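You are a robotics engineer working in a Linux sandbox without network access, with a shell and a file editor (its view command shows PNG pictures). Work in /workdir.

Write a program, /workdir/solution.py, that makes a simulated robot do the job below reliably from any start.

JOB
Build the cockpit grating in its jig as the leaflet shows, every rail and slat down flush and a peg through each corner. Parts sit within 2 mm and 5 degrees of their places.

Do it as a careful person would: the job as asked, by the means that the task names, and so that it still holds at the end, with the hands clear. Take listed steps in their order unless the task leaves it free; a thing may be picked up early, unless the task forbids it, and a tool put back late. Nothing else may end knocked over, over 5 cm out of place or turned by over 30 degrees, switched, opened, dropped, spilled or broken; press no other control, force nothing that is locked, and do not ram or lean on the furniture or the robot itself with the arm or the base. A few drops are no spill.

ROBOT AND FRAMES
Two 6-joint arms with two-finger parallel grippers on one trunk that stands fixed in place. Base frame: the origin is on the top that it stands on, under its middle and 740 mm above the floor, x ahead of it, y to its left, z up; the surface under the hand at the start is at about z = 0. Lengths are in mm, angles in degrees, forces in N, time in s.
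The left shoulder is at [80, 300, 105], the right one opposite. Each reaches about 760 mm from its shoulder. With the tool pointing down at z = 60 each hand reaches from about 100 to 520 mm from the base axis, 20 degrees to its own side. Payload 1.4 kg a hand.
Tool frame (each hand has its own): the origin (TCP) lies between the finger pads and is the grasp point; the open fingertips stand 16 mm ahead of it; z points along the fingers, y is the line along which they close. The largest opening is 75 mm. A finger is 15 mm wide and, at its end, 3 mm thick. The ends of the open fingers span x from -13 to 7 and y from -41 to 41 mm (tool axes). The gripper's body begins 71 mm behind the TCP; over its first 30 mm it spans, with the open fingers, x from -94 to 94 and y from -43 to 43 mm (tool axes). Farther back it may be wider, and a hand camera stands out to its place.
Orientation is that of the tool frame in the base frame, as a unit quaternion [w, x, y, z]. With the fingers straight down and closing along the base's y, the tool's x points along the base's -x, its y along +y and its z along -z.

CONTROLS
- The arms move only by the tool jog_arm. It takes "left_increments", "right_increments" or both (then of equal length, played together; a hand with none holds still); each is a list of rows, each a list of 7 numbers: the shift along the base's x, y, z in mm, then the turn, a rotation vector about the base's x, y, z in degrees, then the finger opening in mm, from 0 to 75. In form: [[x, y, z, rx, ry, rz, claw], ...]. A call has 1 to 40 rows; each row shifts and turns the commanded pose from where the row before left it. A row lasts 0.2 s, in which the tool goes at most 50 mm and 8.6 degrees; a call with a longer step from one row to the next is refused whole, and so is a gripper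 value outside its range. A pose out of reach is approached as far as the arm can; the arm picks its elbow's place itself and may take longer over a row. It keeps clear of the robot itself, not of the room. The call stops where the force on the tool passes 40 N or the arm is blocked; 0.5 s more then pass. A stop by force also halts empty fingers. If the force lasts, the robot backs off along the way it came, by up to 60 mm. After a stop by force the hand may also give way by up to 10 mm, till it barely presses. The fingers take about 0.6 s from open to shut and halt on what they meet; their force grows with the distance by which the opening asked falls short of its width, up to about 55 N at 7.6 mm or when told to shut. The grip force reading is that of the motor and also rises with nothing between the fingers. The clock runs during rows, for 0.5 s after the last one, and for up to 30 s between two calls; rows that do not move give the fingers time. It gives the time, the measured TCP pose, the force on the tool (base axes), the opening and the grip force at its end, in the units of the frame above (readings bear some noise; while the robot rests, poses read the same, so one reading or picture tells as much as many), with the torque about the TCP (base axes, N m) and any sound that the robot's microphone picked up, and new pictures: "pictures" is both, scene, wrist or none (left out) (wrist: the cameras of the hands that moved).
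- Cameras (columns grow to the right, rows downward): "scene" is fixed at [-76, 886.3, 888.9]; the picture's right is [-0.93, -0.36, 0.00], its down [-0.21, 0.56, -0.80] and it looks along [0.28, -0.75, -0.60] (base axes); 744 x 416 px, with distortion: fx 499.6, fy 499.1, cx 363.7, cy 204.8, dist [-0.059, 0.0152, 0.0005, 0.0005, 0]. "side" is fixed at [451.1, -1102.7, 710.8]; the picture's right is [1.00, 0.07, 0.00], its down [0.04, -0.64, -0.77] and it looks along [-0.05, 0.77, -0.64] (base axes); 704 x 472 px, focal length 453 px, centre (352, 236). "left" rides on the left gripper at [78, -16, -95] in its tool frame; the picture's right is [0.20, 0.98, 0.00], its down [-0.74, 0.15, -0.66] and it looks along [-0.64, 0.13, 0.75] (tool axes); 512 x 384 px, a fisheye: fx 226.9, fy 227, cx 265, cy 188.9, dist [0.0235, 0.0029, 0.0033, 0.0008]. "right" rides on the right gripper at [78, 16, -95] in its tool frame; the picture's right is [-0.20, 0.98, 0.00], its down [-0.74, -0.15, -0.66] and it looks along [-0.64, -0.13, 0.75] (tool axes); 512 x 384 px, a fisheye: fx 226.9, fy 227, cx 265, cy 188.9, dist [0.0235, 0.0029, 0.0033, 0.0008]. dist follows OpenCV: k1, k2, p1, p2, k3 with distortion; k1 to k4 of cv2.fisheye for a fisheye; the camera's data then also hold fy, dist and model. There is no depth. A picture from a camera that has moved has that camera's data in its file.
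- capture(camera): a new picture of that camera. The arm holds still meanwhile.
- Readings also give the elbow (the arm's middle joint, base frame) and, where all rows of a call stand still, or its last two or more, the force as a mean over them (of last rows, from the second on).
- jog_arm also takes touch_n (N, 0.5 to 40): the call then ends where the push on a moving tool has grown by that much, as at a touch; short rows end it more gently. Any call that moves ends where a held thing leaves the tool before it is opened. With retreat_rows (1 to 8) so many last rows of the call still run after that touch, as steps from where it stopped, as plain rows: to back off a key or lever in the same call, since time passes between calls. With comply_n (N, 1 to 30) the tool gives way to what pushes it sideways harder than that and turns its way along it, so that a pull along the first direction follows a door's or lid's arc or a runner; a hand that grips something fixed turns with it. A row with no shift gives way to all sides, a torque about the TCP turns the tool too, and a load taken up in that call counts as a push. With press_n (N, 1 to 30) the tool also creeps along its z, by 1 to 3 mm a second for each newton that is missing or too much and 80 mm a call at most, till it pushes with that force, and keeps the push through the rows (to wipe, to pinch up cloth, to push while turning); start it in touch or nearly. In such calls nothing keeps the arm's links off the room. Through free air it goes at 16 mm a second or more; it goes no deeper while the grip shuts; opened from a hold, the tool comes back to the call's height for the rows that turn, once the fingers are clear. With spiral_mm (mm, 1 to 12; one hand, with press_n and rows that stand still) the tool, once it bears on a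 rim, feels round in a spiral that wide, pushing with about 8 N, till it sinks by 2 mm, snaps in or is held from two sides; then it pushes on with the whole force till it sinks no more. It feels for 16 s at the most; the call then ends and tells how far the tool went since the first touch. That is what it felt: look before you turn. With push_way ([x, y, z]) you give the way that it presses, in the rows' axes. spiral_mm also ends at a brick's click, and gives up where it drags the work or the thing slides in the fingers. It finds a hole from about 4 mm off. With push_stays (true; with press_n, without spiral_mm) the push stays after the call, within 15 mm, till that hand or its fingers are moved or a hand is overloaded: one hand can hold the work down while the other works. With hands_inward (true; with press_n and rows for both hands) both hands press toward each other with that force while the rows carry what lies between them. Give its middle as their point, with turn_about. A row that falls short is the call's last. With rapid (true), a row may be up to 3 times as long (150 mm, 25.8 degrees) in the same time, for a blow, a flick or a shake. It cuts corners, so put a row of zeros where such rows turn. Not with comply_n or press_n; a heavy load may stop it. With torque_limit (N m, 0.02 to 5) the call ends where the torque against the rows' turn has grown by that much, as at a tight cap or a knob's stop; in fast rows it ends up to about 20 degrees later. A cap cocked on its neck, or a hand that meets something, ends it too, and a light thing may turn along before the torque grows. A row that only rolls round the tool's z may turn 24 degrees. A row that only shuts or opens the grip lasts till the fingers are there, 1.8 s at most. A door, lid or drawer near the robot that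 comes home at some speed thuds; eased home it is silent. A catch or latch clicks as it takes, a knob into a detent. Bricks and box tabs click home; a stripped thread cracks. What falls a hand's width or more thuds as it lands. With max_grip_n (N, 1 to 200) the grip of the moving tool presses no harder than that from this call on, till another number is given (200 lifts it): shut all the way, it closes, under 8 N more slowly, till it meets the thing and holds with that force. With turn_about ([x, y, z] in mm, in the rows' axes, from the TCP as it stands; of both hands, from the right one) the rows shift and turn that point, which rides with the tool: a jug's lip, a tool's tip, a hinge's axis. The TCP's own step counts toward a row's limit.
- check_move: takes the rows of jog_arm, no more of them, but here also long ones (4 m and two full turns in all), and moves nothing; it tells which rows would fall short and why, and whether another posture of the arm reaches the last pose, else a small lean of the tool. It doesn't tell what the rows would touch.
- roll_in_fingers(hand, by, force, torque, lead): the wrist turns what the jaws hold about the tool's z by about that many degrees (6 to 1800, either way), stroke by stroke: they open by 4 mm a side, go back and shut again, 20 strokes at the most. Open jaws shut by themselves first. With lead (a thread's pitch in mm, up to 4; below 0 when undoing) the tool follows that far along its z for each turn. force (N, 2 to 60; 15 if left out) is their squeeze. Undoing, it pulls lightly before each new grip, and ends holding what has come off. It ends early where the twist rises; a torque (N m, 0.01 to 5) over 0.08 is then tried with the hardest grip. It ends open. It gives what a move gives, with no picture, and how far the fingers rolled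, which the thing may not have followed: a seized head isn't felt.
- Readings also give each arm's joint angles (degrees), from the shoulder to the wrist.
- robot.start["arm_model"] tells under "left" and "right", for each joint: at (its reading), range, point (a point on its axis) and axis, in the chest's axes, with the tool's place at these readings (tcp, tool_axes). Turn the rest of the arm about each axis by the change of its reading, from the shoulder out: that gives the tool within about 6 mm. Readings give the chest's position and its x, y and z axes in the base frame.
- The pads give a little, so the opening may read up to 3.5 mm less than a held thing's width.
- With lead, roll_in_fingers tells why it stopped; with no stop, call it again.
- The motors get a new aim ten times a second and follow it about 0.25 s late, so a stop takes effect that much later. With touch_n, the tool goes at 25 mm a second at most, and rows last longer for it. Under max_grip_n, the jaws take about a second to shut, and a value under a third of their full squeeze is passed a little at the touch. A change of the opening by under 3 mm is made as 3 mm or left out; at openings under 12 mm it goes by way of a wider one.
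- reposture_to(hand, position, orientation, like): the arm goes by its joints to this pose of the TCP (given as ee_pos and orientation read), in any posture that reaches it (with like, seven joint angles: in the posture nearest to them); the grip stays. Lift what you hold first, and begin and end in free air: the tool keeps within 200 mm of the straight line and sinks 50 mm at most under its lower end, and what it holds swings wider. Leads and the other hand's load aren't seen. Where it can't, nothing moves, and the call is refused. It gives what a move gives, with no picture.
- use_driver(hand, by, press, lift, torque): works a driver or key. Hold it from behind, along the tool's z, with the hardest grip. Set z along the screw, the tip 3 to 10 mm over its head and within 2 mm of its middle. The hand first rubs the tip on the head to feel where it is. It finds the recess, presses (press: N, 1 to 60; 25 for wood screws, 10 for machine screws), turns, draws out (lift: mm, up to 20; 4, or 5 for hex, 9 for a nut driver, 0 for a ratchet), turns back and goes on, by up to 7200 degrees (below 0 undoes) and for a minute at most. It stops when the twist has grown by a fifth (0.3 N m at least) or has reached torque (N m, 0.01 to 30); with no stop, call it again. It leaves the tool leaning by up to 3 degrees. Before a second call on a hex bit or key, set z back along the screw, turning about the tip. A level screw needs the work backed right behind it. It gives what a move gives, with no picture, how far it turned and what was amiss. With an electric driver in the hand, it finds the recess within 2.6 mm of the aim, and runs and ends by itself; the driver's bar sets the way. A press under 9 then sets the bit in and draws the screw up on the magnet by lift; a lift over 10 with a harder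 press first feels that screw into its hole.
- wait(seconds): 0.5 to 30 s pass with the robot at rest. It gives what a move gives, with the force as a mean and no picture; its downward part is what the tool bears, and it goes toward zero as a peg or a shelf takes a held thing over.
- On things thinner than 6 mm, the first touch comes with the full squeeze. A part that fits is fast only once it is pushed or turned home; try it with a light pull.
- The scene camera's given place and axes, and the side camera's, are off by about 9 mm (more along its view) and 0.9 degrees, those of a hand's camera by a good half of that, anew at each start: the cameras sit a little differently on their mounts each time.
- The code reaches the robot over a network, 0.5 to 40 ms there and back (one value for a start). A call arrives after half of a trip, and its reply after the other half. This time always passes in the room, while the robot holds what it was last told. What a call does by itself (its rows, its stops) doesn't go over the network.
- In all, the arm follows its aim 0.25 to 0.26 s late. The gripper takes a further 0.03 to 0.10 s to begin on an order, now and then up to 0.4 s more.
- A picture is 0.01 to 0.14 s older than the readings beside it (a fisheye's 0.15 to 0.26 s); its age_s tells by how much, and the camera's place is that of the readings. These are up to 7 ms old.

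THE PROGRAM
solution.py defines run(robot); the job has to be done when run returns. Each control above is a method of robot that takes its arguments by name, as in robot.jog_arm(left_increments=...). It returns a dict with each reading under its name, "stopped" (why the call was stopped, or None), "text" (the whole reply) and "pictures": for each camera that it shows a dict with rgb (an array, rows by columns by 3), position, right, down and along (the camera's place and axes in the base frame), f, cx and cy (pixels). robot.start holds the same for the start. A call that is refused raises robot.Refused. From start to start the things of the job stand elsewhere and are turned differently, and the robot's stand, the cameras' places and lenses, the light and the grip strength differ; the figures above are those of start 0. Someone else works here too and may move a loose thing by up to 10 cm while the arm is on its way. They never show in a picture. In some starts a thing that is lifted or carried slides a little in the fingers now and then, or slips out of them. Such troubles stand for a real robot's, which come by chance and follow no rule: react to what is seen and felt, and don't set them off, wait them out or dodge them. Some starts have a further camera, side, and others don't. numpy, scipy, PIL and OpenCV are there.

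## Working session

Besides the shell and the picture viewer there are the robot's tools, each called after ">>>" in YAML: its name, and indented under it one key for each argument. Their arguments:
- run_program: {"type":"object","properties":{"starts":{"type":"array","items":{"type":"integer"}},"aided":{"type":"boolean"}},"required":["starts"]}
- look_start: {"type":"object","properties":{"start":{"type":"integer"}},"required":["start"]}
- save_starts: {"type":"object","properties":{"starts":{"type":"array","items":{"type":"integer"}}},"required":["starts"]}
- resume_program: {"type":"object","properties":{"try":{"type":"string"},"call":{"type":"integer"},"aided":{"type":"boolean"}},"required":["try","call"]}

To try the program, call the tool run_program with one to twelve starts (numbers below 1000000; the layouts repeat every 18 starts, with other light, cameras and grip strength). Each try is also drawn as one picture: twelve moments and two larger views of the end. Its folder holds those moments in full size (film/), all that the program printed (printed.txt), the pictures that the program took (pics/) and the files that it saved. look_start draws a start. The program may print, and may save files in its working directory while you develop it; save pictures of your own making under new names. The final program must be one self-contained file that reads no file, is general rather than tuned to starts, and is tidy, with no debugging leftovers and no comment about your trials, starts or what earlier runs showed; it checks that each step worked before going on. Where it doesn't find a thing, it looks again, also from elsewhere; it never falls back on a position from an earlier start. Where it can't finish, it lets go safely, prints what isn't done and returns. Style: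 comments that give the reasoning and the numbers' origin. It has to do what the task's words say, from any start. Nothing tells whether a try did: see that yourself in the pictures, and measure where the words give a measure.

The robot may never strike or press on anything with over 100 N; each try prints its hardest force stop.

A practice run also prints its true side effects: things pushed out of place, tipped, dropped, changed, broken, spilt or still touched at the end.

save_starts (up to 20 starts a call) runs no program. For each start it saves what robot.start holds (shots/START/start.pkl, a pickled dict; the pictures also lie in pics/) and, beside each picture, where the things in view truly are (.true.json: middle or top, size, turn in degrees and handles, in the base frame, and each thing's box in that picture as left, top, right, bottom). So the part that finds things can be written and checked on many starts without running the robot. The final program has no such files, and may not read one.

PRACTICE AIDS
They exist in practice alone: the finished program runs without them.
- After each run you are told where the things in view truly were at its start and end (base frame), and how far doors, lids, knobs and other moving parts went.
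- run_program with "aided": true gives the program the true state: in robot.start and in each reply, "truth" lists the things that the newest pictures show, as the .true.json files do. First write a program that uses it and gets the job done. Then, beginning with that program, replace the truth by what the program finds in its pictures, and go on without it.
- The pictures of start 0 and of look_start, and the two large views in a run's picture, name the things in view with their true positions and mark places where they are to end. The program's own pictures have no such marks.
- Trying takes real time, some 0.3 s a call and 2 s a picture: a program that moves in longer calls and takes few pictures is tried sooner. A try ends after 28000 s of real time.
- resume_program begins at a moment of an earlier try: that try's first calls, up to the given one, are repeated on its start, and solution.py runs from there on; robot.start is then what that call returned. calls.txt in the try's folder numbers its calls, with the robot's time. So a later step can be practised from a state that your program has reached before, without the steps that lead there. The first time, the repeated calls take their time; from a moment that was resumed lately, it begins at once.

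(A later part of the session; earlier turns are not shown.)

```bash
cd /workdir && cat src/70_job.py
```

```text
# ---------------------------------------------------------------- the job

HOVER = 55.0                       # over a grip or a seat: the highest thing, a seated peg, stands 46 mm high
OUTWARD = {"left": 1, "right": -1}


def parked(hand):
    """Folded and turned away from the other arm's work."""
    return np.array([80 * OUTWARD[hand], -10, 10, -10, 0, 0]) * DEG


class Job:
    """Does one step at a time, always the one that the scene as last seen calls for."""

    def __init__(self, robot):
        self.robot, self.scene = robot, Scene()
        self.arms = {hand: Arm(robot, self.scene.calibrations[hand]) for hand in HANDS}
        self.planner = Planner(self.scene)
        # Places where something went missing or couldn't be made out.
        self.leads = []
        # The trip under way, and the tool pose at which its part was taken.
        self.trip, self.origin = None, None
        self.active, self.goal = None, None
        self.surveys, self.setbacks, self.setbacks_checked = 0, 0, 0
        # Whether a part that is missing was dropped, whether the bench was surveyed since it went missing,
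        # and whether the grating was checked since it was last touched.
        self.dropped, self.searched, self.checked = False, False, True
        self.proud = []
        self.finger_pictures = {hand: [robot.start["pictures"][hand]["rgb"]] for hand in HANDS}

    # ------------------------------------------------------------ moving

    def rise(self, arm):
        """Go straight up till fingers and load are above all that stands on the bench."""
        points = apply(arm.hold, arm.load.thing.box) if arm.load else TIP[None]
        height = HOVER + 5 - apply(arm.tool, points)[:, 2].min()
        if height > 8:
            start = arm.tool
            arm.follow([arm.joints(arm.raised(start, share * height)) for share in (0.2, 0.4, 0.7, 1)], 14)

    def travel(self, arm, goal, claw=None):
        if self.active not in (None, arm):
            self.park(self.active)
        self.active, self.goal = arm, arm.calibration.tool(goal)
        self.rise(arm)
        arm.drift = np.eye(4)
        opening = arm.opening if claw is None else max(claw, arm.opening)
        arm.follow(Room(self.scene).route(arm, goal, opening / 2, self.planner.rng), claw=claw)

    def hover(self, arm, tool, claw=None):
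        """Go to a little above a tool pose."""
        try:
            self.travel(arm, arm.calibration.joints(arm.raised(tool, HOVER)), claw)
        finally:
            self.goal = tool

    def park(self, arm):
        self.travel(arm, parked(arm.hand))
        self.active = None

    # ------------------------------------------------------------ looking

    def look(self, arm, slack=1.0, tries=1):
        """Learn from a picture. Parts that should be plain to see but aren't are given up, to be sought anew."""
        view = arm.view()
        if not (self.scene.observe(view, arm.load, tries, slack) or self.scene.observe(view, arm.load, 4, 3 * slack)):
            view.reset()
        arm.drift = view.T @ inverse(arm.calibration.camera(arm.q, arm.way))
        for thing in self.scene.of_kind(*SEATS):
            if thing.seat is None and view.lacks(thing):
                self.lose(thing)
        return view

    def lose(self, thing):
        if thing in self.scene.things:
            self.scene.remove(thing)
        self.leads.append(thing.centre)
        self.searched = False

    def look_round(self, place, count, tries=1):
        """Views of a place from one side after another."""
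        for hand, q in self.planner.viewpoints(place, count):
            self.travel(self.arms[hand], q, claw=0)
            yield self.look(self.arms[hand], tries=tries)

    def look_before_acting(self, arm):
        self.look(arm)
        if self.leads:
            raise Mishap("something has been moved")

    def learn_fingers(self, arm):
        """Tie the camera to the fingers, once pictures against different backgrounds show both tips."""
        pictures = self.finger_pictures[arm.hand]
        arm.grip(75)
        view = arm.view()
        pictures.append(view.rgb)
        tips = find_fingertips(pictures, view.lens, arm.calibration.mount(), arm.opening) if len(pictures) > 2 else None
        if tips is not None:
            self.scene.learn_mount(arm.hand, view.lens, tips, arm.opening)
            del self.finger_pictures[arm.hand]

    def sweep(self, arm):
        """Eight pictures straight down from 350 mm, round the arm's base; each survey takes them from other places."""
        views, out, offset = [], OUTWARD[arm.hand], (0, 15, -15)[self.surveys % 3]
        for side, turn in ((1, 85), (1, 40), (1, -5), (1, -50), (-1, -45), (-1, 0), (-1, 45), (-1, 90)):
            q = np.array([(turn + offset) * out, 10, -8, -6, 36 * side * out, -90 * side * out]) * DEG
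            if self.scene.bench is None:
                arm.follow([q])
            else:
                self.travel(arm, q)
            if arm.hand in self.finger_pictures and len(views) >= 2:
                self.learn_fingers(arm)
            # Shut fingers hide far less.
            if arm.claw:
                arm.grip(0)
            views.append(arm.view())
        return views

    def first_survey(self):
        """Before anything is known, the arms move only high above the bench."""
        scene, views = self.scene, []
        for arm in self.arms.values():
            arm.follow([np.r_[arm.q[0], np.array([10, -8, -6]) * DEG, arm.q[4:]], parked(arm.hand)])
        for arm in self.arms.values():
            views += self.sweep(arm)
            arm.follow([parked(arm.hand)])
        self.surveys += 1
        for view in views:
            view.reset()
        calibrate_on_jig(scene, views)
        if scene.jig:
            for view in sorted(views, key=lambda view: -view.sight_of(scene.jig)):
                scene.observe(view, tries=2)
            for view in views:
                view.reset()
            find_leaflet(scene, views)
            find_bench(scene, views)
            self.leads = find_parts(scene, views)
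            # Each part, seen from several sides, improves the calibration far from the jig.
            for view in views:
                scene.observe(view)

    def survey(self):
        views = [view for arm in self.arms.values() for view in self.sweep(arm)]
        self.surveys, self.searched = self.surveys + 1, True
        for view in views:
            self.scene.observe(view, tries=2)
        if self.scene.absent(LEAFLET):
            find_leaflet(self.scene, views)
        self.leads = find_parts(self.scene, views, fallen=self.dropped or self.setbacks > 0)

    def inspect(self, place):
        """Look for absent parts round a place."""
        views = []
        for view in self.look_round(place * [1, 1, 0], 3):
            views.append(view)
            if len(views) == 2 and not self.dropped:
                find_parts(self.scene, views)
                if not any(map(self.scene.absent, SEATS)):
                    return
        # The search for flat parts would mistake a bar that lies on others, so it comes second.
        if self.dropped and any(map(self.scene.absent, BARS)):
            find_fallen(self.scene, views)
        find_parts(self.scene, views, fallen=True)

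    # ------------------------------------------------------------ handling

    def fetch(self, trip):
        arm, thing = self.arms[trip.hand], trip.thing

        def goal():
            return thing.T @ trip.turn @ trip.grip

        def opening():
            costs, gaps = Room(self.scene, thing).rate(arm.hand, goal()[None], trip.width)
            if not np.isfinite(costs[0]):
                raise Mishap("there is less room for the hand than it seemed")
            return trip.width + 2 * gaps[0]

        self.hover(arm, goal(), opening())
        # It may have been nudged since it was last seen.
        self.scene.loosen(thing, ON_THE_BENCH / 2)
        self.look_before_acting(arm)
        arm.glide(arm.raised(goal(), 26), 15, within=3)
        self.look_before_acting(arm)
        claw = opening()
        if claw != arm.claw:
            arm.grip(claw)
        # The fingers' gap is what the hand may be off by as it passes the part's top.
        arm.glide(arm.raised(goal(), 20), 8, within=(claw - trip.width) / 5)
        arm.glide(goal(), 7, within=2, corrections=2)
        if arm.miss(goal()) > 5:
            raise Mishap("the fingers were held up")
        arm.grip(0)
        # The pads give by up to 3.5 mm.
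        if not -4 < arm.opening - trip.width < 3:
            arm.grip(claw)
            self.lose(thing)
            raise Mishap("the grip missed")
        # The squeeze has centred the part and squared it with the pads.
        planned = inverse(trip.grip)
        twist = twist_between(planned, inverse(arm.tool) @ thing.T @ trip.turn, TIP) * [0, 1, 0, 1, 0, 1]
        self.scene.remove(thing)
        self.trip, self.origin = trip, arm.tool
        arm.load = Load(thing, arm.calibration.mount(), motion(twist, TIP) @ planned, trip.width)
        self.rise(arm)
        self.look(arm)

    def deliver(self, arm):
        """Take the load to its seat or a step nearer; failing that to any free spot, crooked as it may be held."""
        planner, trip = self.planner, self.trip._replace(shun=(*self.leads, *self.trip.shun))
        choice = planner.destination(arm, trip, 2 if trip.seats else 8)
        if not choice:
            places, values, _ = planner.onward(Room(self.scene), arm.load.thing.kind, 900, False)
            seats = len(planner.open_seats(arm.load.thing.kind))
            trip = trip._replace(places=places[seats:], values=np.minimum(values[seats:], 50), seats=[])
            choice = (planner.destination(arm, trip, 8)
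                      or planner.destination(arm, trip._replace(lean=trip.lean @ trip.grip @ arm.hold), 15))
        if not choice:
            self.put_back(arm)
        elif choice.seat is None:
            self.set_down(arm, choice.place, choice.gap)
        else:
            self.put_in(arm, *choice)

    def put_back(self, arm):
        self.planner.failures.append((arm.hand, self.origin))
        self.set_down(arm, self.origin @ arm.hold, 4)

    def bring(self, arm, place):
        self.hover(arm, place @ inverse(arm.hold))
        self.look(arm)

    def let_go(self, arm, gap, T, doubt):
        """Open the fingers on a part that then rests about at T, and look at it from above."""
        thing, width = arm.load.thing, arm.load.width
        arm.load, thing.T = None, T
        self.scene.add(thing, doubt)
        if abs(arm.tool[2, 1]) < 0.5:
            arm.relax()
            arm.grip(width + 2 * gap)
        else:
            # One finger lies under the part, and would tip it back if it rose. So the hand bears
            # down, opens a little and is drawn back level, while the upper finger tips the part on.
            start, end = arm.tool, shift(*-35 * unit(arm.tool[:2, 2])) @ arm.tool
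            arm.work([(start, apply(start, TIP), (0, 0, -3), 3)])
            arm.grip(width + 2.5)
            arm.work([(end, apply(end, TIP), (0, 0, -2), 9)])
        self.rise(arm)
        return self.look(arm)

    def set_down(self, arm, place, gap):
        known, thing = len(self.leads), arm.load.thing
        self.bring(arm, place)
        if len(self.leads) > known:
            raise Mishap("something has been moved")
        tool = place @ inverse(arm.hold)
        arm.glide(arm.raised(tool, 8), 14, within=3)
        arm.work([(shift(z=-1) @ tool, apply(tool, TIP), (0, 0, force), 3) for force in (0, -1.5)])
        self.let_go(arm, gap, shift(*((arm.tool @ arm.hold)[:2, 3] - place[:2, 3])) @ place, ON_THE_BENCH)
        # What was let go at a slant has fallen some way or other.
        if 0.001 < abs(place[2, 2]) < 0.999 and thing in self.scene.things:
            self.lose(thing)

    # ------------------------------------------------------------ seating

    def misfit(self, thing, number):
        """By how much a part's corners, or the ends of a peg's axis, are off their places in a seat."""
        points = thing.box * [0, 0, 1] if thing.kind == PEG else thing.box
        seats = SEATS[thing.kind][number] @ GRIPS[thing.kind].turns
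        offsets = apply(inverse(self.scene.jig.T) @ thing.T, points) - apply(seats, points)
        return offsets[np.abs(offsets).sum((1, 2)).argmin()]

    def mirrors(self, arm, place):
        """The signs with which there is room for the fitting, those first that suit the grip and the arm's reach."""
        kind, grip = arm.load.thing.kind, inverse(arm.hold)
        costs = self.planner.fitting(Room(self.scene), arm.hand, kind, place[None], grip)[0]
        # With the low end on the grip's side, the press has less leverage to pivot the part in the fingers.
        costs += [across < 0 if kind == PEG else along * apply(grip, TIP)[0] > 0 for along, across in MIRRORS[kind]]
        return [MIRRORS[kind][k] for k in np.argsort(costs, kind="stable") if np.isfinite(costs[k])]

    @staticmethod
    def run_steps(arm, place, steps):
        arm.work([(place @ offset @ inverse(arm.hold), (place @ offset)[:3, 3], place[:3, :3] @ force, rows)
                  for offset, force, rows in steps])

    def work_in(self, arm, place, mirror):
        steps, thing = fitting_steps(arm.load.thing.kind, *mirror), arm.load.thing
        # The tilted part's low corner hangs below its middle.
        touch = steps[0][0]
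        dip = -(thing.box @ touch[:3, :3].T)[:, 2].min()
        arm.glide(arm.raised(place @ touch @ inverse(arm.hold), dip + 10), 12, within=2.5)
        self.look(arm)
        if mirror not in self.mirrors(arm, place):
            return
        arm.glide(arm.raised(place @ touch @ inverse(arm.hold), dip + 3), 6, within=1.3)
        self.run_steps(arm, place, [(touch, np.zeros(3), 3), *steps])
        for angle in np.arange(1, 6) * 0.8 * np.pi if thing.kind == PEG else ():
            if 5 < (inverse(place) @ arm.tool @ arm.hold)[2, 3] < HALF + 5:
                self.run_steps(arm, place, as_steps(peck(angle)))

    def put_in(self, arm, place, gap, number):
        thing, seat = arm.load.thing, inverse(self.scene.jig.T) @ place
        seat[2, 3] += BOARD_TOP - apply(seat, thing.box)[:, 2].min()
        self.bring(arm, self.scene.jig.T @ seat)
        self.checked = False
        for mirror in (self.mirrors(arm, self.scene.jig.T @ seat) * 3)[:3]:
            self.work_in(arm, self.scene.jig.T @ seat, mirror)
            # Under strain the joints' play puts the hand some millimetres off its readings.
            self.look(arm, slack=6)
            # A bar with one end on an edge has its middle at least 3.2 mm up. The fingertips
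            # may meet the rail before a peg is quite down.
            x, y, z = self.misfit(thing, number).mean(0)
            if np.hypot(x, y) < 9 and z < (6.5 if thing.kind == PEG else 2.6):
                view = self.let_go(arm, gap, self.scene.jig.T @ seat, spread(0.7, [1, 1, 2]))
                if not self.accept(thing, number, [view]):
                    self.review({thing: number})
                return
            arm.relax()
            arm.drift = np.eye(4)
            self.rise(arm)
        # It is to be set down and gripped afresh.
        self.trip.values[:len(self.trip.seats)] = np.inf
        self.setbacks += 0.5
        raise Mishap("the part doesn't go in")

    def accept(self, thing, number, views):
        """Count a part as seated if it is seen flush; the jig's play is then all that it can be off by."""
        offsets = self.misfit(thing, number)
        shares, counts = np.array([view.agreement(thing) for view in views]).reshape(-1, 2).T
        seen = thing in self.scene.things and shares @ counts / (counts.sum() + 3) > 0.4
        if not (seen and np.abs(offsets[:, :2]).max() < 3 and offsets[:, 2].max() < 1.8):
            return False
        seats = self.scene.jig.T @ SEATS[thing.kind][number] @ GRIPS[thing.kind].turns
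        thing.T, thing.seat = seats[np.abs((seats - thing.T) * [50, 50, 50, 1]).sum((1, 2)).argmin()], number
        self.scene.tie(thing, self.scene.jig, spread([0.05, 0.05, 0.15], [0.3, 0.3, 0.1]))
        return True

    def review(self, seats):
        """Measure these parts in their seats afresh and press home what stands proud. Returns those that still do."""
        for pressing in (False, True, True):
            for thing, number in seats.items():
                if pressing:
                    self.press(thing, number)
                if thing in self.scene.things:
                    self.scene.loosen(thing, spread([0.7, 0.7, 0.2], [0.4, 0.4, 2.5]))
            middle = np.mean([thing.centre for thing in seats], axis=0)
            views = list(self.look_round(middle, 2 + (len(seats) > 4), tries=3))
            seats = {thing: number for thing, number in seats.items()
                     if not self.accept(thing, number, views) and thing in self.scene.things}
            if not seats:
                break
        return list(seats)

    def press(self, thing, number):
        """Press on a peg, or on the full wood near a bar's higher end, with the shut fingers."""
        offsets = self.misfit(thing, number)
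        if np.abs(offsets[:, :2]).max() > 5 or offsets[:, 2].max() < 1:
            return
        tops = np.array([[0, 0, 0], [0, 0, PEG_LENGTH]] if thing.kind == PEG
                        else [[x * 1.5 * PITCH, 10 - thing.shape.hi[1], BAR_HEIGHT] for x in (-1, 1)])
        top = max(apply(thing.T, tops), key=lambda point: point[2])
        for hand in sorted(HANDS, key=lambda hand: np.linalg.norm(top - ARM_BASE[hand])):
            tools = self.planner.hook_poses(Room(self.scene), hand, top[None] + [0, 0, 5])
            if tools is not None:
                arm = self.arms[hand]
                self.hover(arm, tools[0], claw=0)
                self.look(arm)
                arm.glide(tools[0], 10, within=1.5)
                arm.work([(shift(z=-5) @ tools[0], top, (0, 0, force), 4) for force in (0, -12, -12, 0)])
                return

    def check_grating(self):
        """Work on one part can lift another. What stays up is taken out again, unless later parts lie on it."""
        seated = [thing for thing in self.scene.things if thing.seat is not None]
        self.proud = self.review({thing: thing.seat for thing in seated}) if seated else []
        self.checked = True
        for thing in self.proud:
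            if thing.kind == max((other.kind for other in seated), key=list(SEATS).index):
                thing.seat = None

    # ------------------------------------------------------------ the whole

    def swing(self, push):
        """Hook a bar with the shut fingers and draw one end of it round, so that it can be gripped."""
        arm, thing = self.arms[push.hand], push.thing
        self.hover(arm, thing.T @ push.tools[0], claw=0)
        self.look_before_acting(arm)
        arm.glide(arm.raised(thing.T @ push.tools[0], 22), 12, within=3)
        self.look_before_acting(arm)
        tools = thing.T @ push.tools
        arm.glide(arm.raised(tools[0], 5), 7, within=2.5)
        thing.T = push.end
        self.lose(thing)
        # Pressing harder than 2 N rolls the bar over.
        arm.work([(T, apply(T, TIP), (0, 0, -1.0), 4) for T in tools])
        arm.glide(arm.raised(blend(tools[-1], tools[-2], 0.5), 12), 8)

    def unseated(self, *kinds):
        return [thing for thing in self.scene.of_kind(*kinds) if thing.seat is None]

    def plans(self, kind):
        """Ways to bring one part of this kind nearer to its seat, the plainest first; None for those that fail."""
        planner, things = self.planner, self.unseated(kind)
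        # What lies loose on the jig or across other parts is in the way of all else.
        for thing in filter(self.scene.in_the_way, self.unseated(*SEATS)):
            yield planner.trip([thing], seating=thing.kind == kind) or planner.righting([thing])
        if things:
            yield planner.trip(things) or planner.righting(things)
            yield planner.trip(things, 12 * DEG, seating=False) or planner.righting(things, 12 * DEG)
            yield planner.push(things) if kind != PEG else None
            yield planner.clearing(things)
            yield planner.trip(things, 22 * DEG, seating=False)

    def advance(self, kind):
        plan = next(filter(None, self.plans(kind)), None)
        if isinstance(plan, Trip):
            self.fetch(plan)
        elif plan:
            self.swing(plan)
        else:
            # No way is left: the parts may be other than they seemed.
            self.setbacks += 1
            for thing in self.unseated(kind):
                self.lose(thing)
            self.searched = False

    def step(self):
        """Do what is next. False when all is done or nothing more can be."""
        absent = any(map(self.scene.absent, SEATS))
        kind = next(filter(self.planner.open_seats, SEATS), None)
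        self.dropped &= absent
        if not self.scene.jig:
            self.first_survey()
            return self.surveys < 3 or self.scene.jig
        if self.active and self.active.load:
            self.deliver(self.active)
        elif self.leads:
            place = self.leads.pop()
            if absent:
                self.inspect(place)
        elif self.setbacks > 6:
            return False
        elif absent and not self.searched:
            self.survey()
        elif not self.checked and (not kind or self.setbacks > self.setbacks_checked):
            self.setbacks_checked = self.setbacks
            self.check_grating()
        elif kind:
            self.advance(kind)
        else:
            return False
        return True

    def recover(self):
        """After a mishap: note a dropped part, back off from a stop, and keep the next plan from repeating the move."""
        arm = self.active
        if arm and arm.load and arm.opening < arm.load.width - 5:
            arm.load.thing.T = arm.tool @ arm.hold
            self.lose(arm.load.thing)
            arm.load, self.dropped = None, True
        elif arm and not self.leads:
            self.planner.failures.append((arm.hand, self.goal))
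        if arm:
            with contextlib.suppress(Mishap):
                arm.back_off()

    def attempt(self, action, *arguments):
        try:
            return action(*arguments)
        except (Mishap, self.robot.Refused):
            self.recover()
            return True

    def run(self):
        # The job takes about 50 steps when nothing goes wrong.
        for _ in range(200):
            if not self.attempt(self.step):
                break
        for _ in range(4):
            if self.active:
                self.attempt(self.put_back if self.active.load else self.park, self.active)
        left = [f"{len(self.planner.open_seats(kind))} x {kind} to fit" for kind in SEATS if self.planner.open_seats(kind)]
        left += [f"a {thing.kind} isn't seen to be flush" for thing in self.proud if thing.seat is not None]
        print("Not done: " + ", ".join(left) if left else "The grating is built.")


def run(robot):
    Job(robot).run()
```

```bash
cd /workdir && cat src/45_search.py src/55_room.py
```

```text
# ---------------------------------------------------------------- finding things

class Chart:
    """A grid over all of the bench that the arms can reach."""
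    LOW, HIGH = np.array([-250.0, -1150]), np.array([1000.0, 1150])

    def __init__(self, cell):
        self.cell, self.size = cell, tuple(((self.HIGH - self.LOW) / cell).astype(int))

    def xy(self):
        return self.LOW + self.cell * np.moveaxis(np.indices(self.size), 0, -1)

    def index(self, points):
        cells = np.nan_to_num((points[..., :2] - self.LOW) / self.cell + 0.5).astype(int)
        return cells[..., 0].clip(0, self.size[0] - 1), cells[..., 1].clip(0, self.size[1] - 1)

    def fill(self, image, points, value):
        """Set the cells under the convex hull of these points."""
        corners = ((points[:, :2] - self.LOW) / self.cell * 16)[:, ::-1].round().astype(np.int32)
        return cv2.fillConvexPoly(image, cv2.convexHull(corners), float(value), shift=4)

    def outline(self, points):
        return self.fill(np.zeros(self.size, np.uint8), points, 1) > 0

    def grow(self, image, by):
        size = 2 * round(by / self.cell) + 1
        disc = cv2.getStructuringElement(cv2.MORPH_ELLIPSE, (size, size))
        return cv2.dilate(image.astype(np.float32), disc).astype(image.dtype)

    def paint(self, views, stuff, heights, screens=()):
        """For each cell how much it looks like this stuff at all of these heights; 0.5 where unseen.

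        What stands upright covers its cell at each height, whereas its slanted image beside the cell
        doesn't. Near views from above count most. Screens are tall things that hide the bench.
        """
        total, weights = np.zeros(self.size), np.zeros(self.size)
        for view in views:
            near = np.nonzero(np.hypot(*np.moveaxis(self.xy - view.eye[:2], -1, 0)) < 1.9 * view.eye[2])
            value, weight = 1.0, 1.0
            for z in heights:
                points = np.c_[self.xy[near], np.full(len(near[0]), z)]
                pixels = view.project(points)
                value = np.minimum(value, look_up(view.stuff[stuff], pixels) / 255)
                weight = weight * ramp(view.margin(pixels), 2, 6)
            distance = np.linalg.norm(points - view.eye, axis=1)
            if screens:
                weight *= cast(screens, view.eye, (points - view.eye) / distance[:, None])[2] < 0
            weight *= (view.eye[2] / distance) ** 3 * (350 / distance) ** 2
            total[near] += weight * value
            weights[near] += weight
        return (total + 0.5e-3) / (weights + 1e-3)

    def match(self, layers, centres, template, angles):
        """Lay a template on each centre at each angle; the best score (0 to 1) of each, and its pose.

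        A template's rows are x, y, layer and weight, which is negative where the layer is to be empty.
        """
        cells = np.flatnonzero(centres)
        weights = (template[:, 3] / np.abs(template[:, 3]).sum()).astype(np.float32)
        flat = np.array(layers, np.float32).ravel() - 0.5
        scores = np.zeros((len(angles), len(cells)))
        for row, angle in zip(scores, angles):
            steps = (template[:, :2] @ rot_z(angle)[:2, :2].T / self.cell).round()
            offsets = (steps @ [self.size[1], 1] + template[:, 2] * centres.size).astype(int)
            row += 0.5 + flat.take(cells[:, None] + offsets, mode="clip") @ weights
        places = np.c_[self.xy.reshape(-1, 2)[cells], 0 * cells]
        return scores.max(0), pose(rot_z(angles[scores.argmax(0)]), places)


def group(xs, ys, weight, layer=0):
    """Rows of a template that share this weight."""
    points = np.array(list(itertools.product(xs, ys)), float)
    return np.c_[points, np.tile([layer, weight / len(points)], (len(points), 1))]


def oblong(length, width, gap):
    """The template of an oblong whose edges are tested `gap` inside and outside."""
    x, y, both = length / 2, width / 2, np.array([-1, 1])
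    along, across = np.linspace(gap - x, x - gap, 14), np.linspace(gap - y, y - gap, 3)
    return np.concatenate([group(along, across, 0.3), group(along, both * (y + gap), -0.3),
                           *(group(both * (x + k * gap), across, -np.sign(k) * 0.1) for k in (-2.5, -1, 1, 2.5))])


def disc(radius):
    ring = Dowel.ring(np.arange(8) * np.pi / 4)[:, :2]
    return np.concatenate([np.c_[ring * radius * share, np.tile([0, weight], (8, 1))]
                           for share, weight in ((0, 0.5), (0.45, 1), (1.7, -1.2))])


def sight_jig(view):
    """How well one view shows the jig's board, and where it seems to lie."""
    chart = Chart(8.0)
    board = chart.paint([view], IS_PALE, [BOARD_TOP])
    centres = cv2.blur(board, (15, 15)) > 0.6
    if not centres.any():
        return 0.0, None
    scores, poses = chart.match([board], centres, oblong(*2 * SHAPES[JIG].hi[:2], 16), np.arange(-90, 90, 3) * DEG)
    return scores.max(), poses[scores.argmax()]


def align_jig(view, T):
    """Tilt and shift the jig till its board covers the pale pixels, by breeding from the best draws.

    An uncalibrated camera is some degrees off, too far for the edges to be told from their neighbours'.
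    """
    v, u = (k * 5 for k in np.nonzero(view.free[::5, ::5] > 3))
    rays = view.rays(np.c_[u, v])

    def inside(poses, rays):
        """How far within the board's outline each ray meets its plane."""
        eye, rays = apply(inverse(poses), view.eye)[..., None, :], rays @ poses[..., :3, :3]
        at = eye + rays * (BOARD_TOP - eye[..., 2:]) / np.minimum(rays[..., 2:], -1e-3)
        return (SHAPES[JIG].hi[:2] - np.abs(at[..., :2])).min(-1)

    near = np.abs(inside(T, rays)) < 60
    pale = view.stuff[IS_PALE][v[near], u[near]] / 255 - 0.4
    rng = np.random.default_rng(0)
    scale = spread(5, [20, 20, 25])
    mean, covariance = np.zeros(6), np.diag(scale ** 2)
    for _ in range(14):
        draws = rng.multivariate_normal(mean, covariance, 300)
        poses = T @ pose(rot_x(draws[:, 0]) @ rot_y(draws[:, 1]) @ rot_z(draws[:, 2]), draws[:, 3:])
        best = np.argsort(((draws / scale) ** 2).sum(1) - ramp(inside(poses, rays[near]), -5, 5) @ pale)[:45]
        covariance = (draws[best] - mean).T @ (draws[best] - mean) / len(best)
        mean = draws[best].mean(0)
    return poses[best[0]]


ON_THE_BENCH = spread([0.03, 0.03, 2.5], [3, 3, 0.1])
# The pictures bear out 0.7 to 1 of the edges of a thing that is there, and up to 0.45 of one that isn't.
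SURE = 0.55


def calibrate_on_jig(scene, views):
    """Find the jig and, from it, both arms' errors."""
    sightings = [sight_jig(view) for view in views]
    for k in np.argsort([-score for score, _ in sightings]):
        view, (score, T) = views[k], sightings[k]
        if score < 0.72:
            break
        T = align_jig(view, T)
        trial = Thing(JIG, T)
        if confirm(scene, [view], trial, spread(1.5, [4, 4, 10])) < 0.5:
            continue
        if not scene.jig:
            scene.add(Thing(JIG, pose(rot_z(heading(T)), T[:3, 3] * [1, 1, 0])), ON_THE_BENCH * [1, 1, 10, 30, 30, 1])
        jig = scene.jig
        seen = inverse(view.T) @ trial.T @ pose(rot_z(np.pi * (trial.T[:3, 0] @ jig.T[:3, 0] < 0)))
        for _ in range(2):
            view.reset()
            scene.place_roughly(view, jig, view.T @ seen, spread(2.0, 8.0))
        scene.observe(view, tries=2)


def confirm(scene, views, thing, doubt):
    """Fit a supposed thing to the views that show it best; the share of its edges that they bear out."""
    covariance, matched, count = np.diag(doubt ** 2), 0.0, 0
    others = [other for other in scene.things if other.kind != JIG or thing.kind != JIG]
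    for view in sorted(views, key=lambda view: -view.sight_of(thing))[:3]:
        T = view.T
        edges = view.best_fit([thing], block_diag(np.diag(spread(0.1, 0.7) ** 2), covariance), [*others, thing])
        view.T = T
        if edges:
            covariance = edges.covariance[6:, 6:]
            share, n = edges.agreement(thing)
            matched, count = matched + share * n, count + n
    return matched / (count + 5)


def find_leaflet(scene, views):
    """The card leans back, so its template has a row of points on each of several levels."""
    chart, levels = Chart(8.0), np.array([12, 60, 110, 160])
    ground = np.maximum(chart.paint(views, IS_BENCH, [0]), chart.grow(chart.outline(scene.jig.corners), 8))
    layers = [chart.paint(views, IS_PAPER, [z]) for z in levels] + [ground]
    half, back = SHAPES[LEAFLET].hi[1], levels * LEAFLET_LEAN[0, 2] / LEAFLET_LEAN[2, 2]
    along, beside = np.linspace(15 - half, half - 15, 12), np.array([-20 - half, 20 + half])
    template = np.concatenate([group([x], ys, weight, k) for k, x in enumerate(back)
                               for ys, weight in ((along, 1), (beside, -0.7))]
                              + [group([-12], along, 1, len(levels)), group([12], along, -1, len(levels))])
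    centres = (layers[0] > 0.5) & chart.grow(layers[-1] > 0.6, 30)
    if centres.any():
        scores, poses = chart.match(layers, centres, template, np.arange(0, 360, 3) * DEG)
        if scores.max() > 0.66:
            # The template is least sure of the card's place along its length.
            trials = [Thing(LEAFLET, poses[scores.argmax()] @ shift(y=y) @ LEAFLET_LEAN) for y in (0, 20, -20)]
            shares = [confirm(scene, views, trial, spread([0.3, 0.3, 2], [8, 10, 1])) for trial in trials]
            scene.add(trials[np.argmax(shares)], spread(0.4, [3, 3, 1]))


def find_bench(scene, views):
    """The outline of the blue patch round the jig. The benches next to it hold wooden things too."""
    chart = Chart(8.0)
    blue = (chart.paint(views, IS_BENCH, [0], scene.of_kind(LEAFLET)) > 0.7) | chart.outline(scene.jig.corners)
    blue = ~chart.grow(~blue, 8)
    _, labels, stats, _ = cv2.connectedComponentsWithStats(blue.astype(np.uint8))
    largest = labels == 1 + stats[1:, cv2.CC_STAT_AREA].argmax()
    scene.bench = cv2.convexHull(chart.xy[largest].astype(np.float32))[:, 0]


def hole_is_dark(views, rack, x):
    """An empty hole shows under half of the brightness of the wood beside it, a peg in it more."""
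    points, trial = apply(rack.T, np.array([[x, 0, 20], [x - 14, 0, 20], [x + 14, 0, 20]])), Thing(PEG, rack.T @ shift(x))
    ratios, weights = [0.0], [0.05]
    for view in views:
        hole, *beside = look_up(view.rgb[..., 1], view.project(points)).astype(float)
        ratios.append(min(1, hole / max(*beside, 1)))
        weights.append(view.sight_of(trial) ** 3 * (view.margin(view.project(points)).min() > 3))
    return np.average(ratios, weights=weights) < 0.55


def find_parts(scene, views, fallen=False):
    """Look for the things of the kit that are absent, in what the known ones leave unexplained.

    Any scrap of wood passes for a lying peg, so these are sought only when one may have `fallen`.
    Returns the places where something wooden seems to be that couldn't be made out.
    """
    chart, screens, unclear = Chart(2.5), scene.of_kind(LEAFLET), []
    board, bench = chart.outline(scene.jig.corners), chart.outline(scene.bench)
    stops = np.any([chart.outline(apply(scene.jig.T, box_corners(lo, hi)))
                    for lo, hi in zip(SHAPES[JIG].los[1:], SHAPES[JIG].his[1:])], axis=0)

    def candidates(kinds, heights, least):
        """Score, kind, size, place and the resting poses of that size, for all that matches a template."""
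        layer = np.where(board, chart.paint(views, IS_TEAK, np.add(heights, BOARD_TOP)),
                         chart.paint(views, IS_WOOD, heights, screens))
        known = chart.grow(np.any([stops, ~bench] + [chart.outline(thing.corners) for thing in scene.things
                                                     if thing.kind != JIG], axis=0), 3)
        layer[known] = np.minimum(layer[known], 0.4)
        centres = (layer > 0.55) & ~known
        for kind in kinds if centres.any() else ():
            rests = resting_poses(kind)[:1] if max(heights) > BAR_HEIGHT else resting_poses(kind)[kind == PEG:]
            sizes = [tuple(np.ptp(Thing(kind, T).corners, axis=0)[:2].round()) for T in rests]
            for size in set(sizes):
                template = oblong(*size, 4.0 if size[1] > 15 else 3.0) if size[0] > size[1] else disc(size[0] / 2)
                scores, poses = chart.match([layer], centres, template, np.arange(0, 180, 2.5) * DEG)
                poses[:, 2, 3] = BOARD_TOP * board[centres]
                options = [T for T, own in zip(rests, sizes) if own == size]
                yield from ((score, kind, size, T, options) for score, T in zip(scores, poses) if score > least)

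    def search(kinds, heights, least, doubt):
        kinds = [kind for kind in kinds if scene.absent(kind)]
        found = sorted(candidates(kinds, heights, least), key=lambda entry: -entry[0]) if kinds else []
        while found:
            # All kinds and postures that explain this patch about as well are rivals for it.
            best, kind, _, T, options = found[0]
            patch, rivals = chart.grow(chart.outline(Thing(kind, T @ options[0]).corners), 5), {}
            here = [patch[chart.index(entry[3][:3, 3])] for entry in found]
            for score, kind, size, T, options in itertools.compress(found, here):
                if score > best - 0.05:
                    rivals.setdefault((kind, size), [Thing(kind, T @ rest) for rest in options])
            trials = sum(rivals.values(), [])
            shares = [confirm(scene, views, trial, doubt) + 0.04 * (trial.T[2, 2] > 0.9) for trial in trials]
            winner, sure = trials[np.argmax(shares)], max(shares) > SURE
            if sure:
                scene.add(winner, ON_THE_BENCH)
            else:
                unclear.append(winner.centre)
            found = [entry for entry, inside in zip(found, here)
                     if scene.absent(entry[1]) and not (inside and (sure or entry[1:3] in rivals))]

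    search((*BARS, RACK), (5, 15), 0.75, ON_THE_BENCH)
    for rack, x in itertools.product(scene.of_kind(RACK), RACK_HOLES):
        peg = Thing(PEG, rack.T @ shift(x, 0, RACK_FLOOR))
        if scene.absent(PEG) and all(other.distance(peg.centre[None]) > 3 for other in scene.of_kind(PEG)):
            if not hole_is_dark(views, rack, x):
                scene.add(peg, ON_THE_BENCH)
    search([PEG], (7, 17, 27), 0.68, 2 * ON_THE_BENCH)
    if fallen:
        search([PEG], (6,), 0.75, ON_THE_BENCH * [1, 1, 4, 1, 1, 1])
    return [place for place in unclear if min(thing.distance(place[None]) for thing in scene.things) > 5]


def mark_new_teak(scene, view):
    """Teak that no known thing accounts for speaks for another bar, any other colour against it, the rest neither way."""
    v, u = np.indices(view.hidden.shape)[:, ::2, ::2]
    materials = cast(scene.things, view.eye, view.rays(np.c_[u.ravel(), v.ravel()]))[1] // len(SHADES)
    known = np.isin(materials, (TEAK, RED)).reshape(u.shape).astype(np.uint8)
    known = cv2.resize(cv2.dilate(known, np.ones((3, 3), np.uint8)), view.hidden.shape[::-1])
    view.stuff[IS_NEW] = np.minimum(view.stuff[IS_TEAK], 255 - 127 * known)


def lowered(room, places, half_length):
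    """The poses in which level bars at these places come to bear on something on both sides of their middle."""
    along = np.linspace(8, half_length - 10, 8)
    left, right = (room.coarse[room.COARSE.index(apply(places, np.outer(along, [sign, 0, 0])))] for sign in (-1, 1))
    slopes = ((right[:, None] - left[..., None]) / (along + along[:, None])).reshape(len(places), -1)
    heights = np.repeat(left, len(along), 1) + slopes * np.repeat(along, len(along))
    bearing = np.arange(len(places)), heights.argmax(1)
    return shift(z=heights[bearing]) @ places @ pose(rot_y(-np.arctan(slopes[bearing])))


def likely_rests(scene, evidence, level, kind):
    """Bars of this kind, with each face up, in the six places that the evidence on each level speaks for most."""
    room, chart, half = Room(scene), Room.COARSE, SHAPES[kind].hi[0]
    # Its middle is among the places with the most evidence within half its length.
    near = cv2.GaussianBlur(np.maximum(evidence, 0).mean(0), (0, 0), half / 2 / chart.cell)
    middles = chart.xy.reshape(-1, 2)[np.argsort(-near.ravel())[:2000]]
    core = np.array(list(itertools.product(np.linspace(3 - half, half - 3, 20), (-7, 7), (4, 16))))
    poses, scores = [], []
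    for angle in np.arange(0, 180, 3) * DEG:
        flat = pose(rot_z(angle), np.c_[middles, np.zeros(len(middles))])
        # The generous map also lifts a bar that only lies close beside something.
        poses.append(np.r_[flat, lowered(room, flat, half)])
        points = apply(poses[-1], core)
        levels = (points[..., 2] / level).round().astype(int).clip(0, len(evidence) - 1)
        scores.append(evidence[(levels, *chart.index(points))].mean(1))
    poses, scores = np.concatenate(poses), np.concatenate(scores)
    ends = apply(poses, np.array([[-half, 0, 0], [half, 0, 0]]))
    for _ in range(6):
        best = scores.argmax()
        if scores[best] > 0.02:
            yield from (Thing(kind, poses[best] @ rest) for rest in resting_poses(kind))
        scores[np.linalg.norm(ends - ends[best], axis=2).max(1) < 16] = 0


def find_fallen(scene, views):
    """Look for a bar that was dropped, and so may lie across other things."""
    chart, level = Room.COARSE, 5
    for view in views:
        mark_new_teak(scene, view)
    evidence = np.array([chart.paint(views, IS_NEW, [z], scene.of_kind(LEAFLET)) for z in range(0, 80, level)]) - 0.5
    evidence[-1] = evidence[:, ~chart.outline(scene.bench)] = -0.5
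    trials = [trial for kind in filter(scene.absent, BARS) for trial in likely_rests(scene, evidence, level, kind)]
    shares = [confirm(scene, views, trial, spread([3, 3, 2.5], 3.5)) for trial in trials]
    # Among so many trials, a wrong one can borrow more of its neighbours' edges.
    if trials and max(shares) > SURE + 0.1:
        scene.add(trials[np.argmax(shares)], spread(1.0, 1.5))
# ---------------------------------------------------------------- keeping clear of things

def finger_outline(heights):
    """Points round a finger at these values of the tool's z, with y = 0 on the pad; the inner ones come first."""
    x0, x1, thickness = (np.interp(heights, FINGER[::-1, 0], column) for column in FINGER[::-1, 1:].T)
    return np.concatenate([np.c_[x, thickness * outer, heights] for outer in (0, 1) for x in (x0, x1)])


def on_both_fingers(points, half_opening):
    points = points + np.multiply.outer(half_opening, [0, 1, 0])[..., None, :]
    return np.concatenate([points, points * [1, -1, 1]], -2)


FINGER_END = finger_outline(np.array([19.5, 16, 12, 6, 0, -7, -14, -22]))
FINGER_ROOT = finger_outline(np.array([-32, -44, -56]))
# The edges of the gripper's body, and the camera's housing, a ball of 17 mm.
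HAND_BODY = np.array([(x, y, z) for z, count in ((-62, 8), (-82, 3), (-101, 4))
                      for x in np.linspace(-98, 5, count) for y in np.linspace(-46, 46, count) if x in (-98, 5) or abs(y) == 46])
CAMERA_BALL = np.r_[17 * np.eye(3), -17 * np.eye(3), [[12, 0, 12], [-40, 0, 10]]] + [0, 0, -5]
# Balls of 40 mm along the forearm and the wrist: the link, and the place in it.
ARM_BALLS = ((2, (120, 0, 60)), (2, (180, 0, 60)), (3, (0, 0, 0)), (4, (0, 0, 0)), (5, (0, 0, -50)))
TALL = 1000


def base_gap(hand, points):
    """How far each set of points keeps out of the space round an arm's base that the robot may refuse to enter."""
    x, y, z = np.moveaxis(np.abs(points - ARM_BASE[hand] * [1, 1, 0]), -1, 0)
    return np.minimum(np.hypot(x, y) - 82, np.max([x - 50, y - 138, z - 60], axis=0)).min(-1)


class Room:
    """What the hands must keep clear of: the leaflet, a fine height map for the fingers' ends, a generous one for the rest."""
    FINE, COARSE = Chart(1.5), Chart(4.0)

    def __init__(self, scene, *without):
        self.calibrations, self.leaflets, blocks = scene.calibrations, [], []
        for thing in scene.things:
            if thing.kind == JIG:
                blocks += [apply(thing.T, box_corners(lo, hi)) for lo, hi in zip(thing.shape.los, thing.shape.his)]
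            elif thing.kind == LEAFLET:
                self.leaflets.append(inverse(thing.T))
            elif thing not in without:
                blocks += self.bar_blocks(thing)
        ring = Dowel.ring(np.arange(16) * np.pi / 8)
        blocks.append(ring * 55 + [0, 0, TALL])                                 # the post between the arms
        for base in ARM_BASE.values():
            blocks += [base * [1, 1, 0] + ring * 62 + [0, 0, TALL], base * [1, 1, 0] + box_corners([-35, -100, 0], [35, 100, 10])]
        # Other benches with things on them adjoin this one, and a wall runs behind it.
        wall = scene.bench[:, 0].max() + 25
        blocks.append(box_corners([wall, Chart.LOW[1], 0], [*Chart.HIGH, TALL]))
        self.fine, self.coarse = (self.draw(chart, blocks, scene.bench, margin)
                                  for chart, margin in ((self.FINE, 1.5), (self.COARSE, 12)))

    @staticmethod
    def bar_blocks(thing):
        """An upright part as it is, laps and all; any other as its box."""
        if thing.kind in (LONG_RAIL, SHORT_RAIL) and thing.T[2, 2] > 0.9:
            return [apply(thing.T, box_corners(lo, hi)) for lo, hi in zip(thing.shape.los, thing.shape.his)]
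        return [apply(thing.T, thing.shape.skin())] if thing.kind == PEG else [thing.corners]

    @staticmethod
    def draw(chart, blocks, bench, margin):
        heights = chart.grow(chart.outline(bench), 16) * np.float32(-50) + 50
        for block in sorted(blocks, key=lambda block: block[:, 2].max()):
            chart.fill(heights, block, block[:, 2].max())
        return chart.grow(heights, margin)

    def leaflet_gap(self, points):
        """The distance from the card and all that is behind it, less the 5 mm by which its place may be in doubt."""
        gaps = np.full(points.shape[:-2], np.inf)
        for T in self.leaflets:
            x, y, z = np.moveaxis(apply(T, points), -1, 0)
            out = np.array([-x, np.abs(y), z]).T - SHAPES[LEAFLET].hi * [0, 1, 1]
            gaps = (np.linalg.norm(np.maximum(out, 0), axis=-1) + np.minimum(out.max(-1), 0)).T.min(-1) - 5
        return gaps

    def clear(self, points, fine=False, floor=0.0):
        """The least height of each set of points over what lies under them, or its distance from the leaflet."""
        ground = self.fine[self.FINE.index(points)] if fine else self.coarse[self.COARSE.index(points)]
        return np.minimum((points[..., 2] - np.maximum(ground, floor)).min(-1), self.leaflet_gap(points))

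    def hand_points(self, hand, tools, half_opening):
        body = np.r_[HAND_BODY, CAMERA_BALL + self.calibrations[hand].nominal[:3, 3]]
        return np.concatenate([apply(tools, body), apply(tools, on_both_fingers(FINGER_ROOT, half_opening))], -2)

    def headroom(self, hand, q, tools, half_opening, floor=0.0):
        """The clearance of all of the arm but the fingers' ends."""
        frames = links(hand, q)
        balls = np.stack([apply(frames[link], place) for link, place in ARM_BALLS], -2)
        rims = np.concatenate([balls + step for step in ([30, 0, -40], [-30, 0, -40], [0, 30, -40], [0, -30, -40])], -2)
        # The arm doesn't stand in its own way.
        rims[..., 2] += 2 * TALL * (np.linalg.norm((rims - ARM_BASE[hand])[..., :2], axis=-1) < 80)
        points = np.concatenate([self.hand_points(hand, tools, half_opening), rims], -2)
        return np.minimum(self.clear(points, floor=floor), self.leaflet_gap(balls) - 38)

    def rate(self, hand, tools, widths):
        """The cost of gripping or letting go at these tool poses, infinite if impossible, and the gap for each finger."""
        calibration = self.calibrations[hand]
        costs, gaps = np.full(len(tools), np.inf), np.zeros(len(tools))
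        # Leant by over 70 degrees, the hand would lie on the bench.
        at = np.flatnonzero(tools[:, 2, 2] < -0.35)
        at = at[joint_room(solve_joints(hand, tools[at])) > -8 * DEG]
        q = calibration.joints(tools[at])
        spare = calibration.spare(q)
        at, q, spare = (values[spare > 2 * DEG] for values in (at, q, spare))
        tools, half = tools[at], np.broadcast_to(widths, len(costs))[at] / 2
        head = self.headroom(hand, q, tools, half + 6)
        cost = np.where(head > 2, 1.5 * ramp(spare, 16 * DEG, 2 * DEG) ** 2 + ramp(head, 16, 2), np.inf)
        cost += 4 * ramp(base_gap(hand, self.hand_points(hand, tools, half + 6)), 5, -15)
        # With the elbow nearly straight the hand ends up to 5 mm off its aim.
        cost += 1.5 * ramp(q[:, 2], -35 * DEG, -60 * DEG) ** 2
        # Room beside a finger and along it, the gap that this allows, and what less room would cost.
        free = self.clear(apply(tools, on_both_fingers(FINGER_END, half)), fine=True) > 1
        outer = FINGER_END[len(FINGER_END) // 2:]
        lengthwise = np.repeat([-1, 1], len(outer) // 2)[:, None] * [1, 0, 0]
        for beside, along, gap, penalty in ((4.5, 0, 3.5, np.inf), (9, 1, 5.5, 1.2), (15, 3, 9.0, 0.4)):
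            free &= self.clear(apply(tools, on_both_fingers(outer + along * lengthwise, half + beside)), fine=True) > 1
            cost[~free] += penalty
            gaps[at[free]] = gap
        costs[at] = cost
        return costs, gaps

    def clearance(self, arm, q, half_opening, floor=0.0):
        """The clearance of the whole arm and of its load at these joint angles."""
        tools = arm.calibration.tool(q)
        points = on_both_fingers(FINGER_END[::2], half_opening)
        if arm.load:
            lo, hi = arm.load.thing.shape.lo, arm.load.thing.shape.hi
            points = np.r_[points, apply(arm.hold, np.linspace(box_corners(lo, hi)[:4], box_corners(lo, hi)[4:], 11).reshape(-1, 3))]
        return np.min([self.headroom(arm.hand, q, tools, half_opening, floor), self.clear(apply(tools, points), floor=floor),
                       base_gap(arm.hand, self.hand_points(arm.hand, tools, half_opening)) + 18], axis=0)

    def route(self, arm, goal, half_opening, rng):
        """Joint angles to pass on the way to a goal: the best of many ways through two points drawn toward a high posture."""
        shares = np.clip(np.sort(rng.uniform(-0.4, 1.4, (250, 2, 6)), axis=1), 0, 1)
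        together = rng.random(len(shares)) < 0.6
        shares[together] = shares[together][..., :1]
        vias = arm.q + shares * (goal - arm.q)
        high = np.c_[rng.uniform(-20, 25, len(vias)), rng.uniform(-15, 20, len(vias)), rng.uniform(-30, -5, len(vias))] * DEG
        pull = rng.random((len(vias), 1, 1)) ** 2 * rng.uniform(0.5, 1, (len(vias), 2, 1))
        vias[..., 1:4] += pull * (high[:, None] - vias[..., 1:4])
        ways = np.concatenate([np.broadcast_to(arm.q, (len(vias), 1, 6)), vias, np.broadcast_to(goal, (len(vias), 1, 6))], 1)
        q = np.concatenate([np.linspace(ways[:, k], ways[:, k + 1], 14, axis=1) for k in range(3)], 1)
        # Someone may have stood a peg anywhere. The ends of the way are given, so no more room than theirs is asked.
        clear = self.clearance(arm, q, half_opening, floor=PEG_LENGTH)
        tips = apply(arm.calibration.tool(q), TIP)
        steps = np.linalg.norm(np.diff(tips, axis=1), axis=2) + 60 * np.abs(np.diff(q, axis=1)).max(2)
        gone = np.pad(np.cumsum(steps, axis=1), ((0, 0), (1, 0)))
        wanted = np.minimum(np.minimum(clear[:, :1] + 0.1 * gone, clear[:, -1:] + 0.1 * (gone[:, -1:] - gone)), 24)
        lack = (wanted - clear).max(1)
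        # A load is carried low, so that it wouldn't fall far.
        best = np.argmin(40 * np.maximum(lack, 0) + gone[:, -1] + 3 * bool(arm.load) * tips[..., 2].mean(1))
        if lack[best] > 18:
            raise Mishap("no free way")
        return ways[best, 1:]
```

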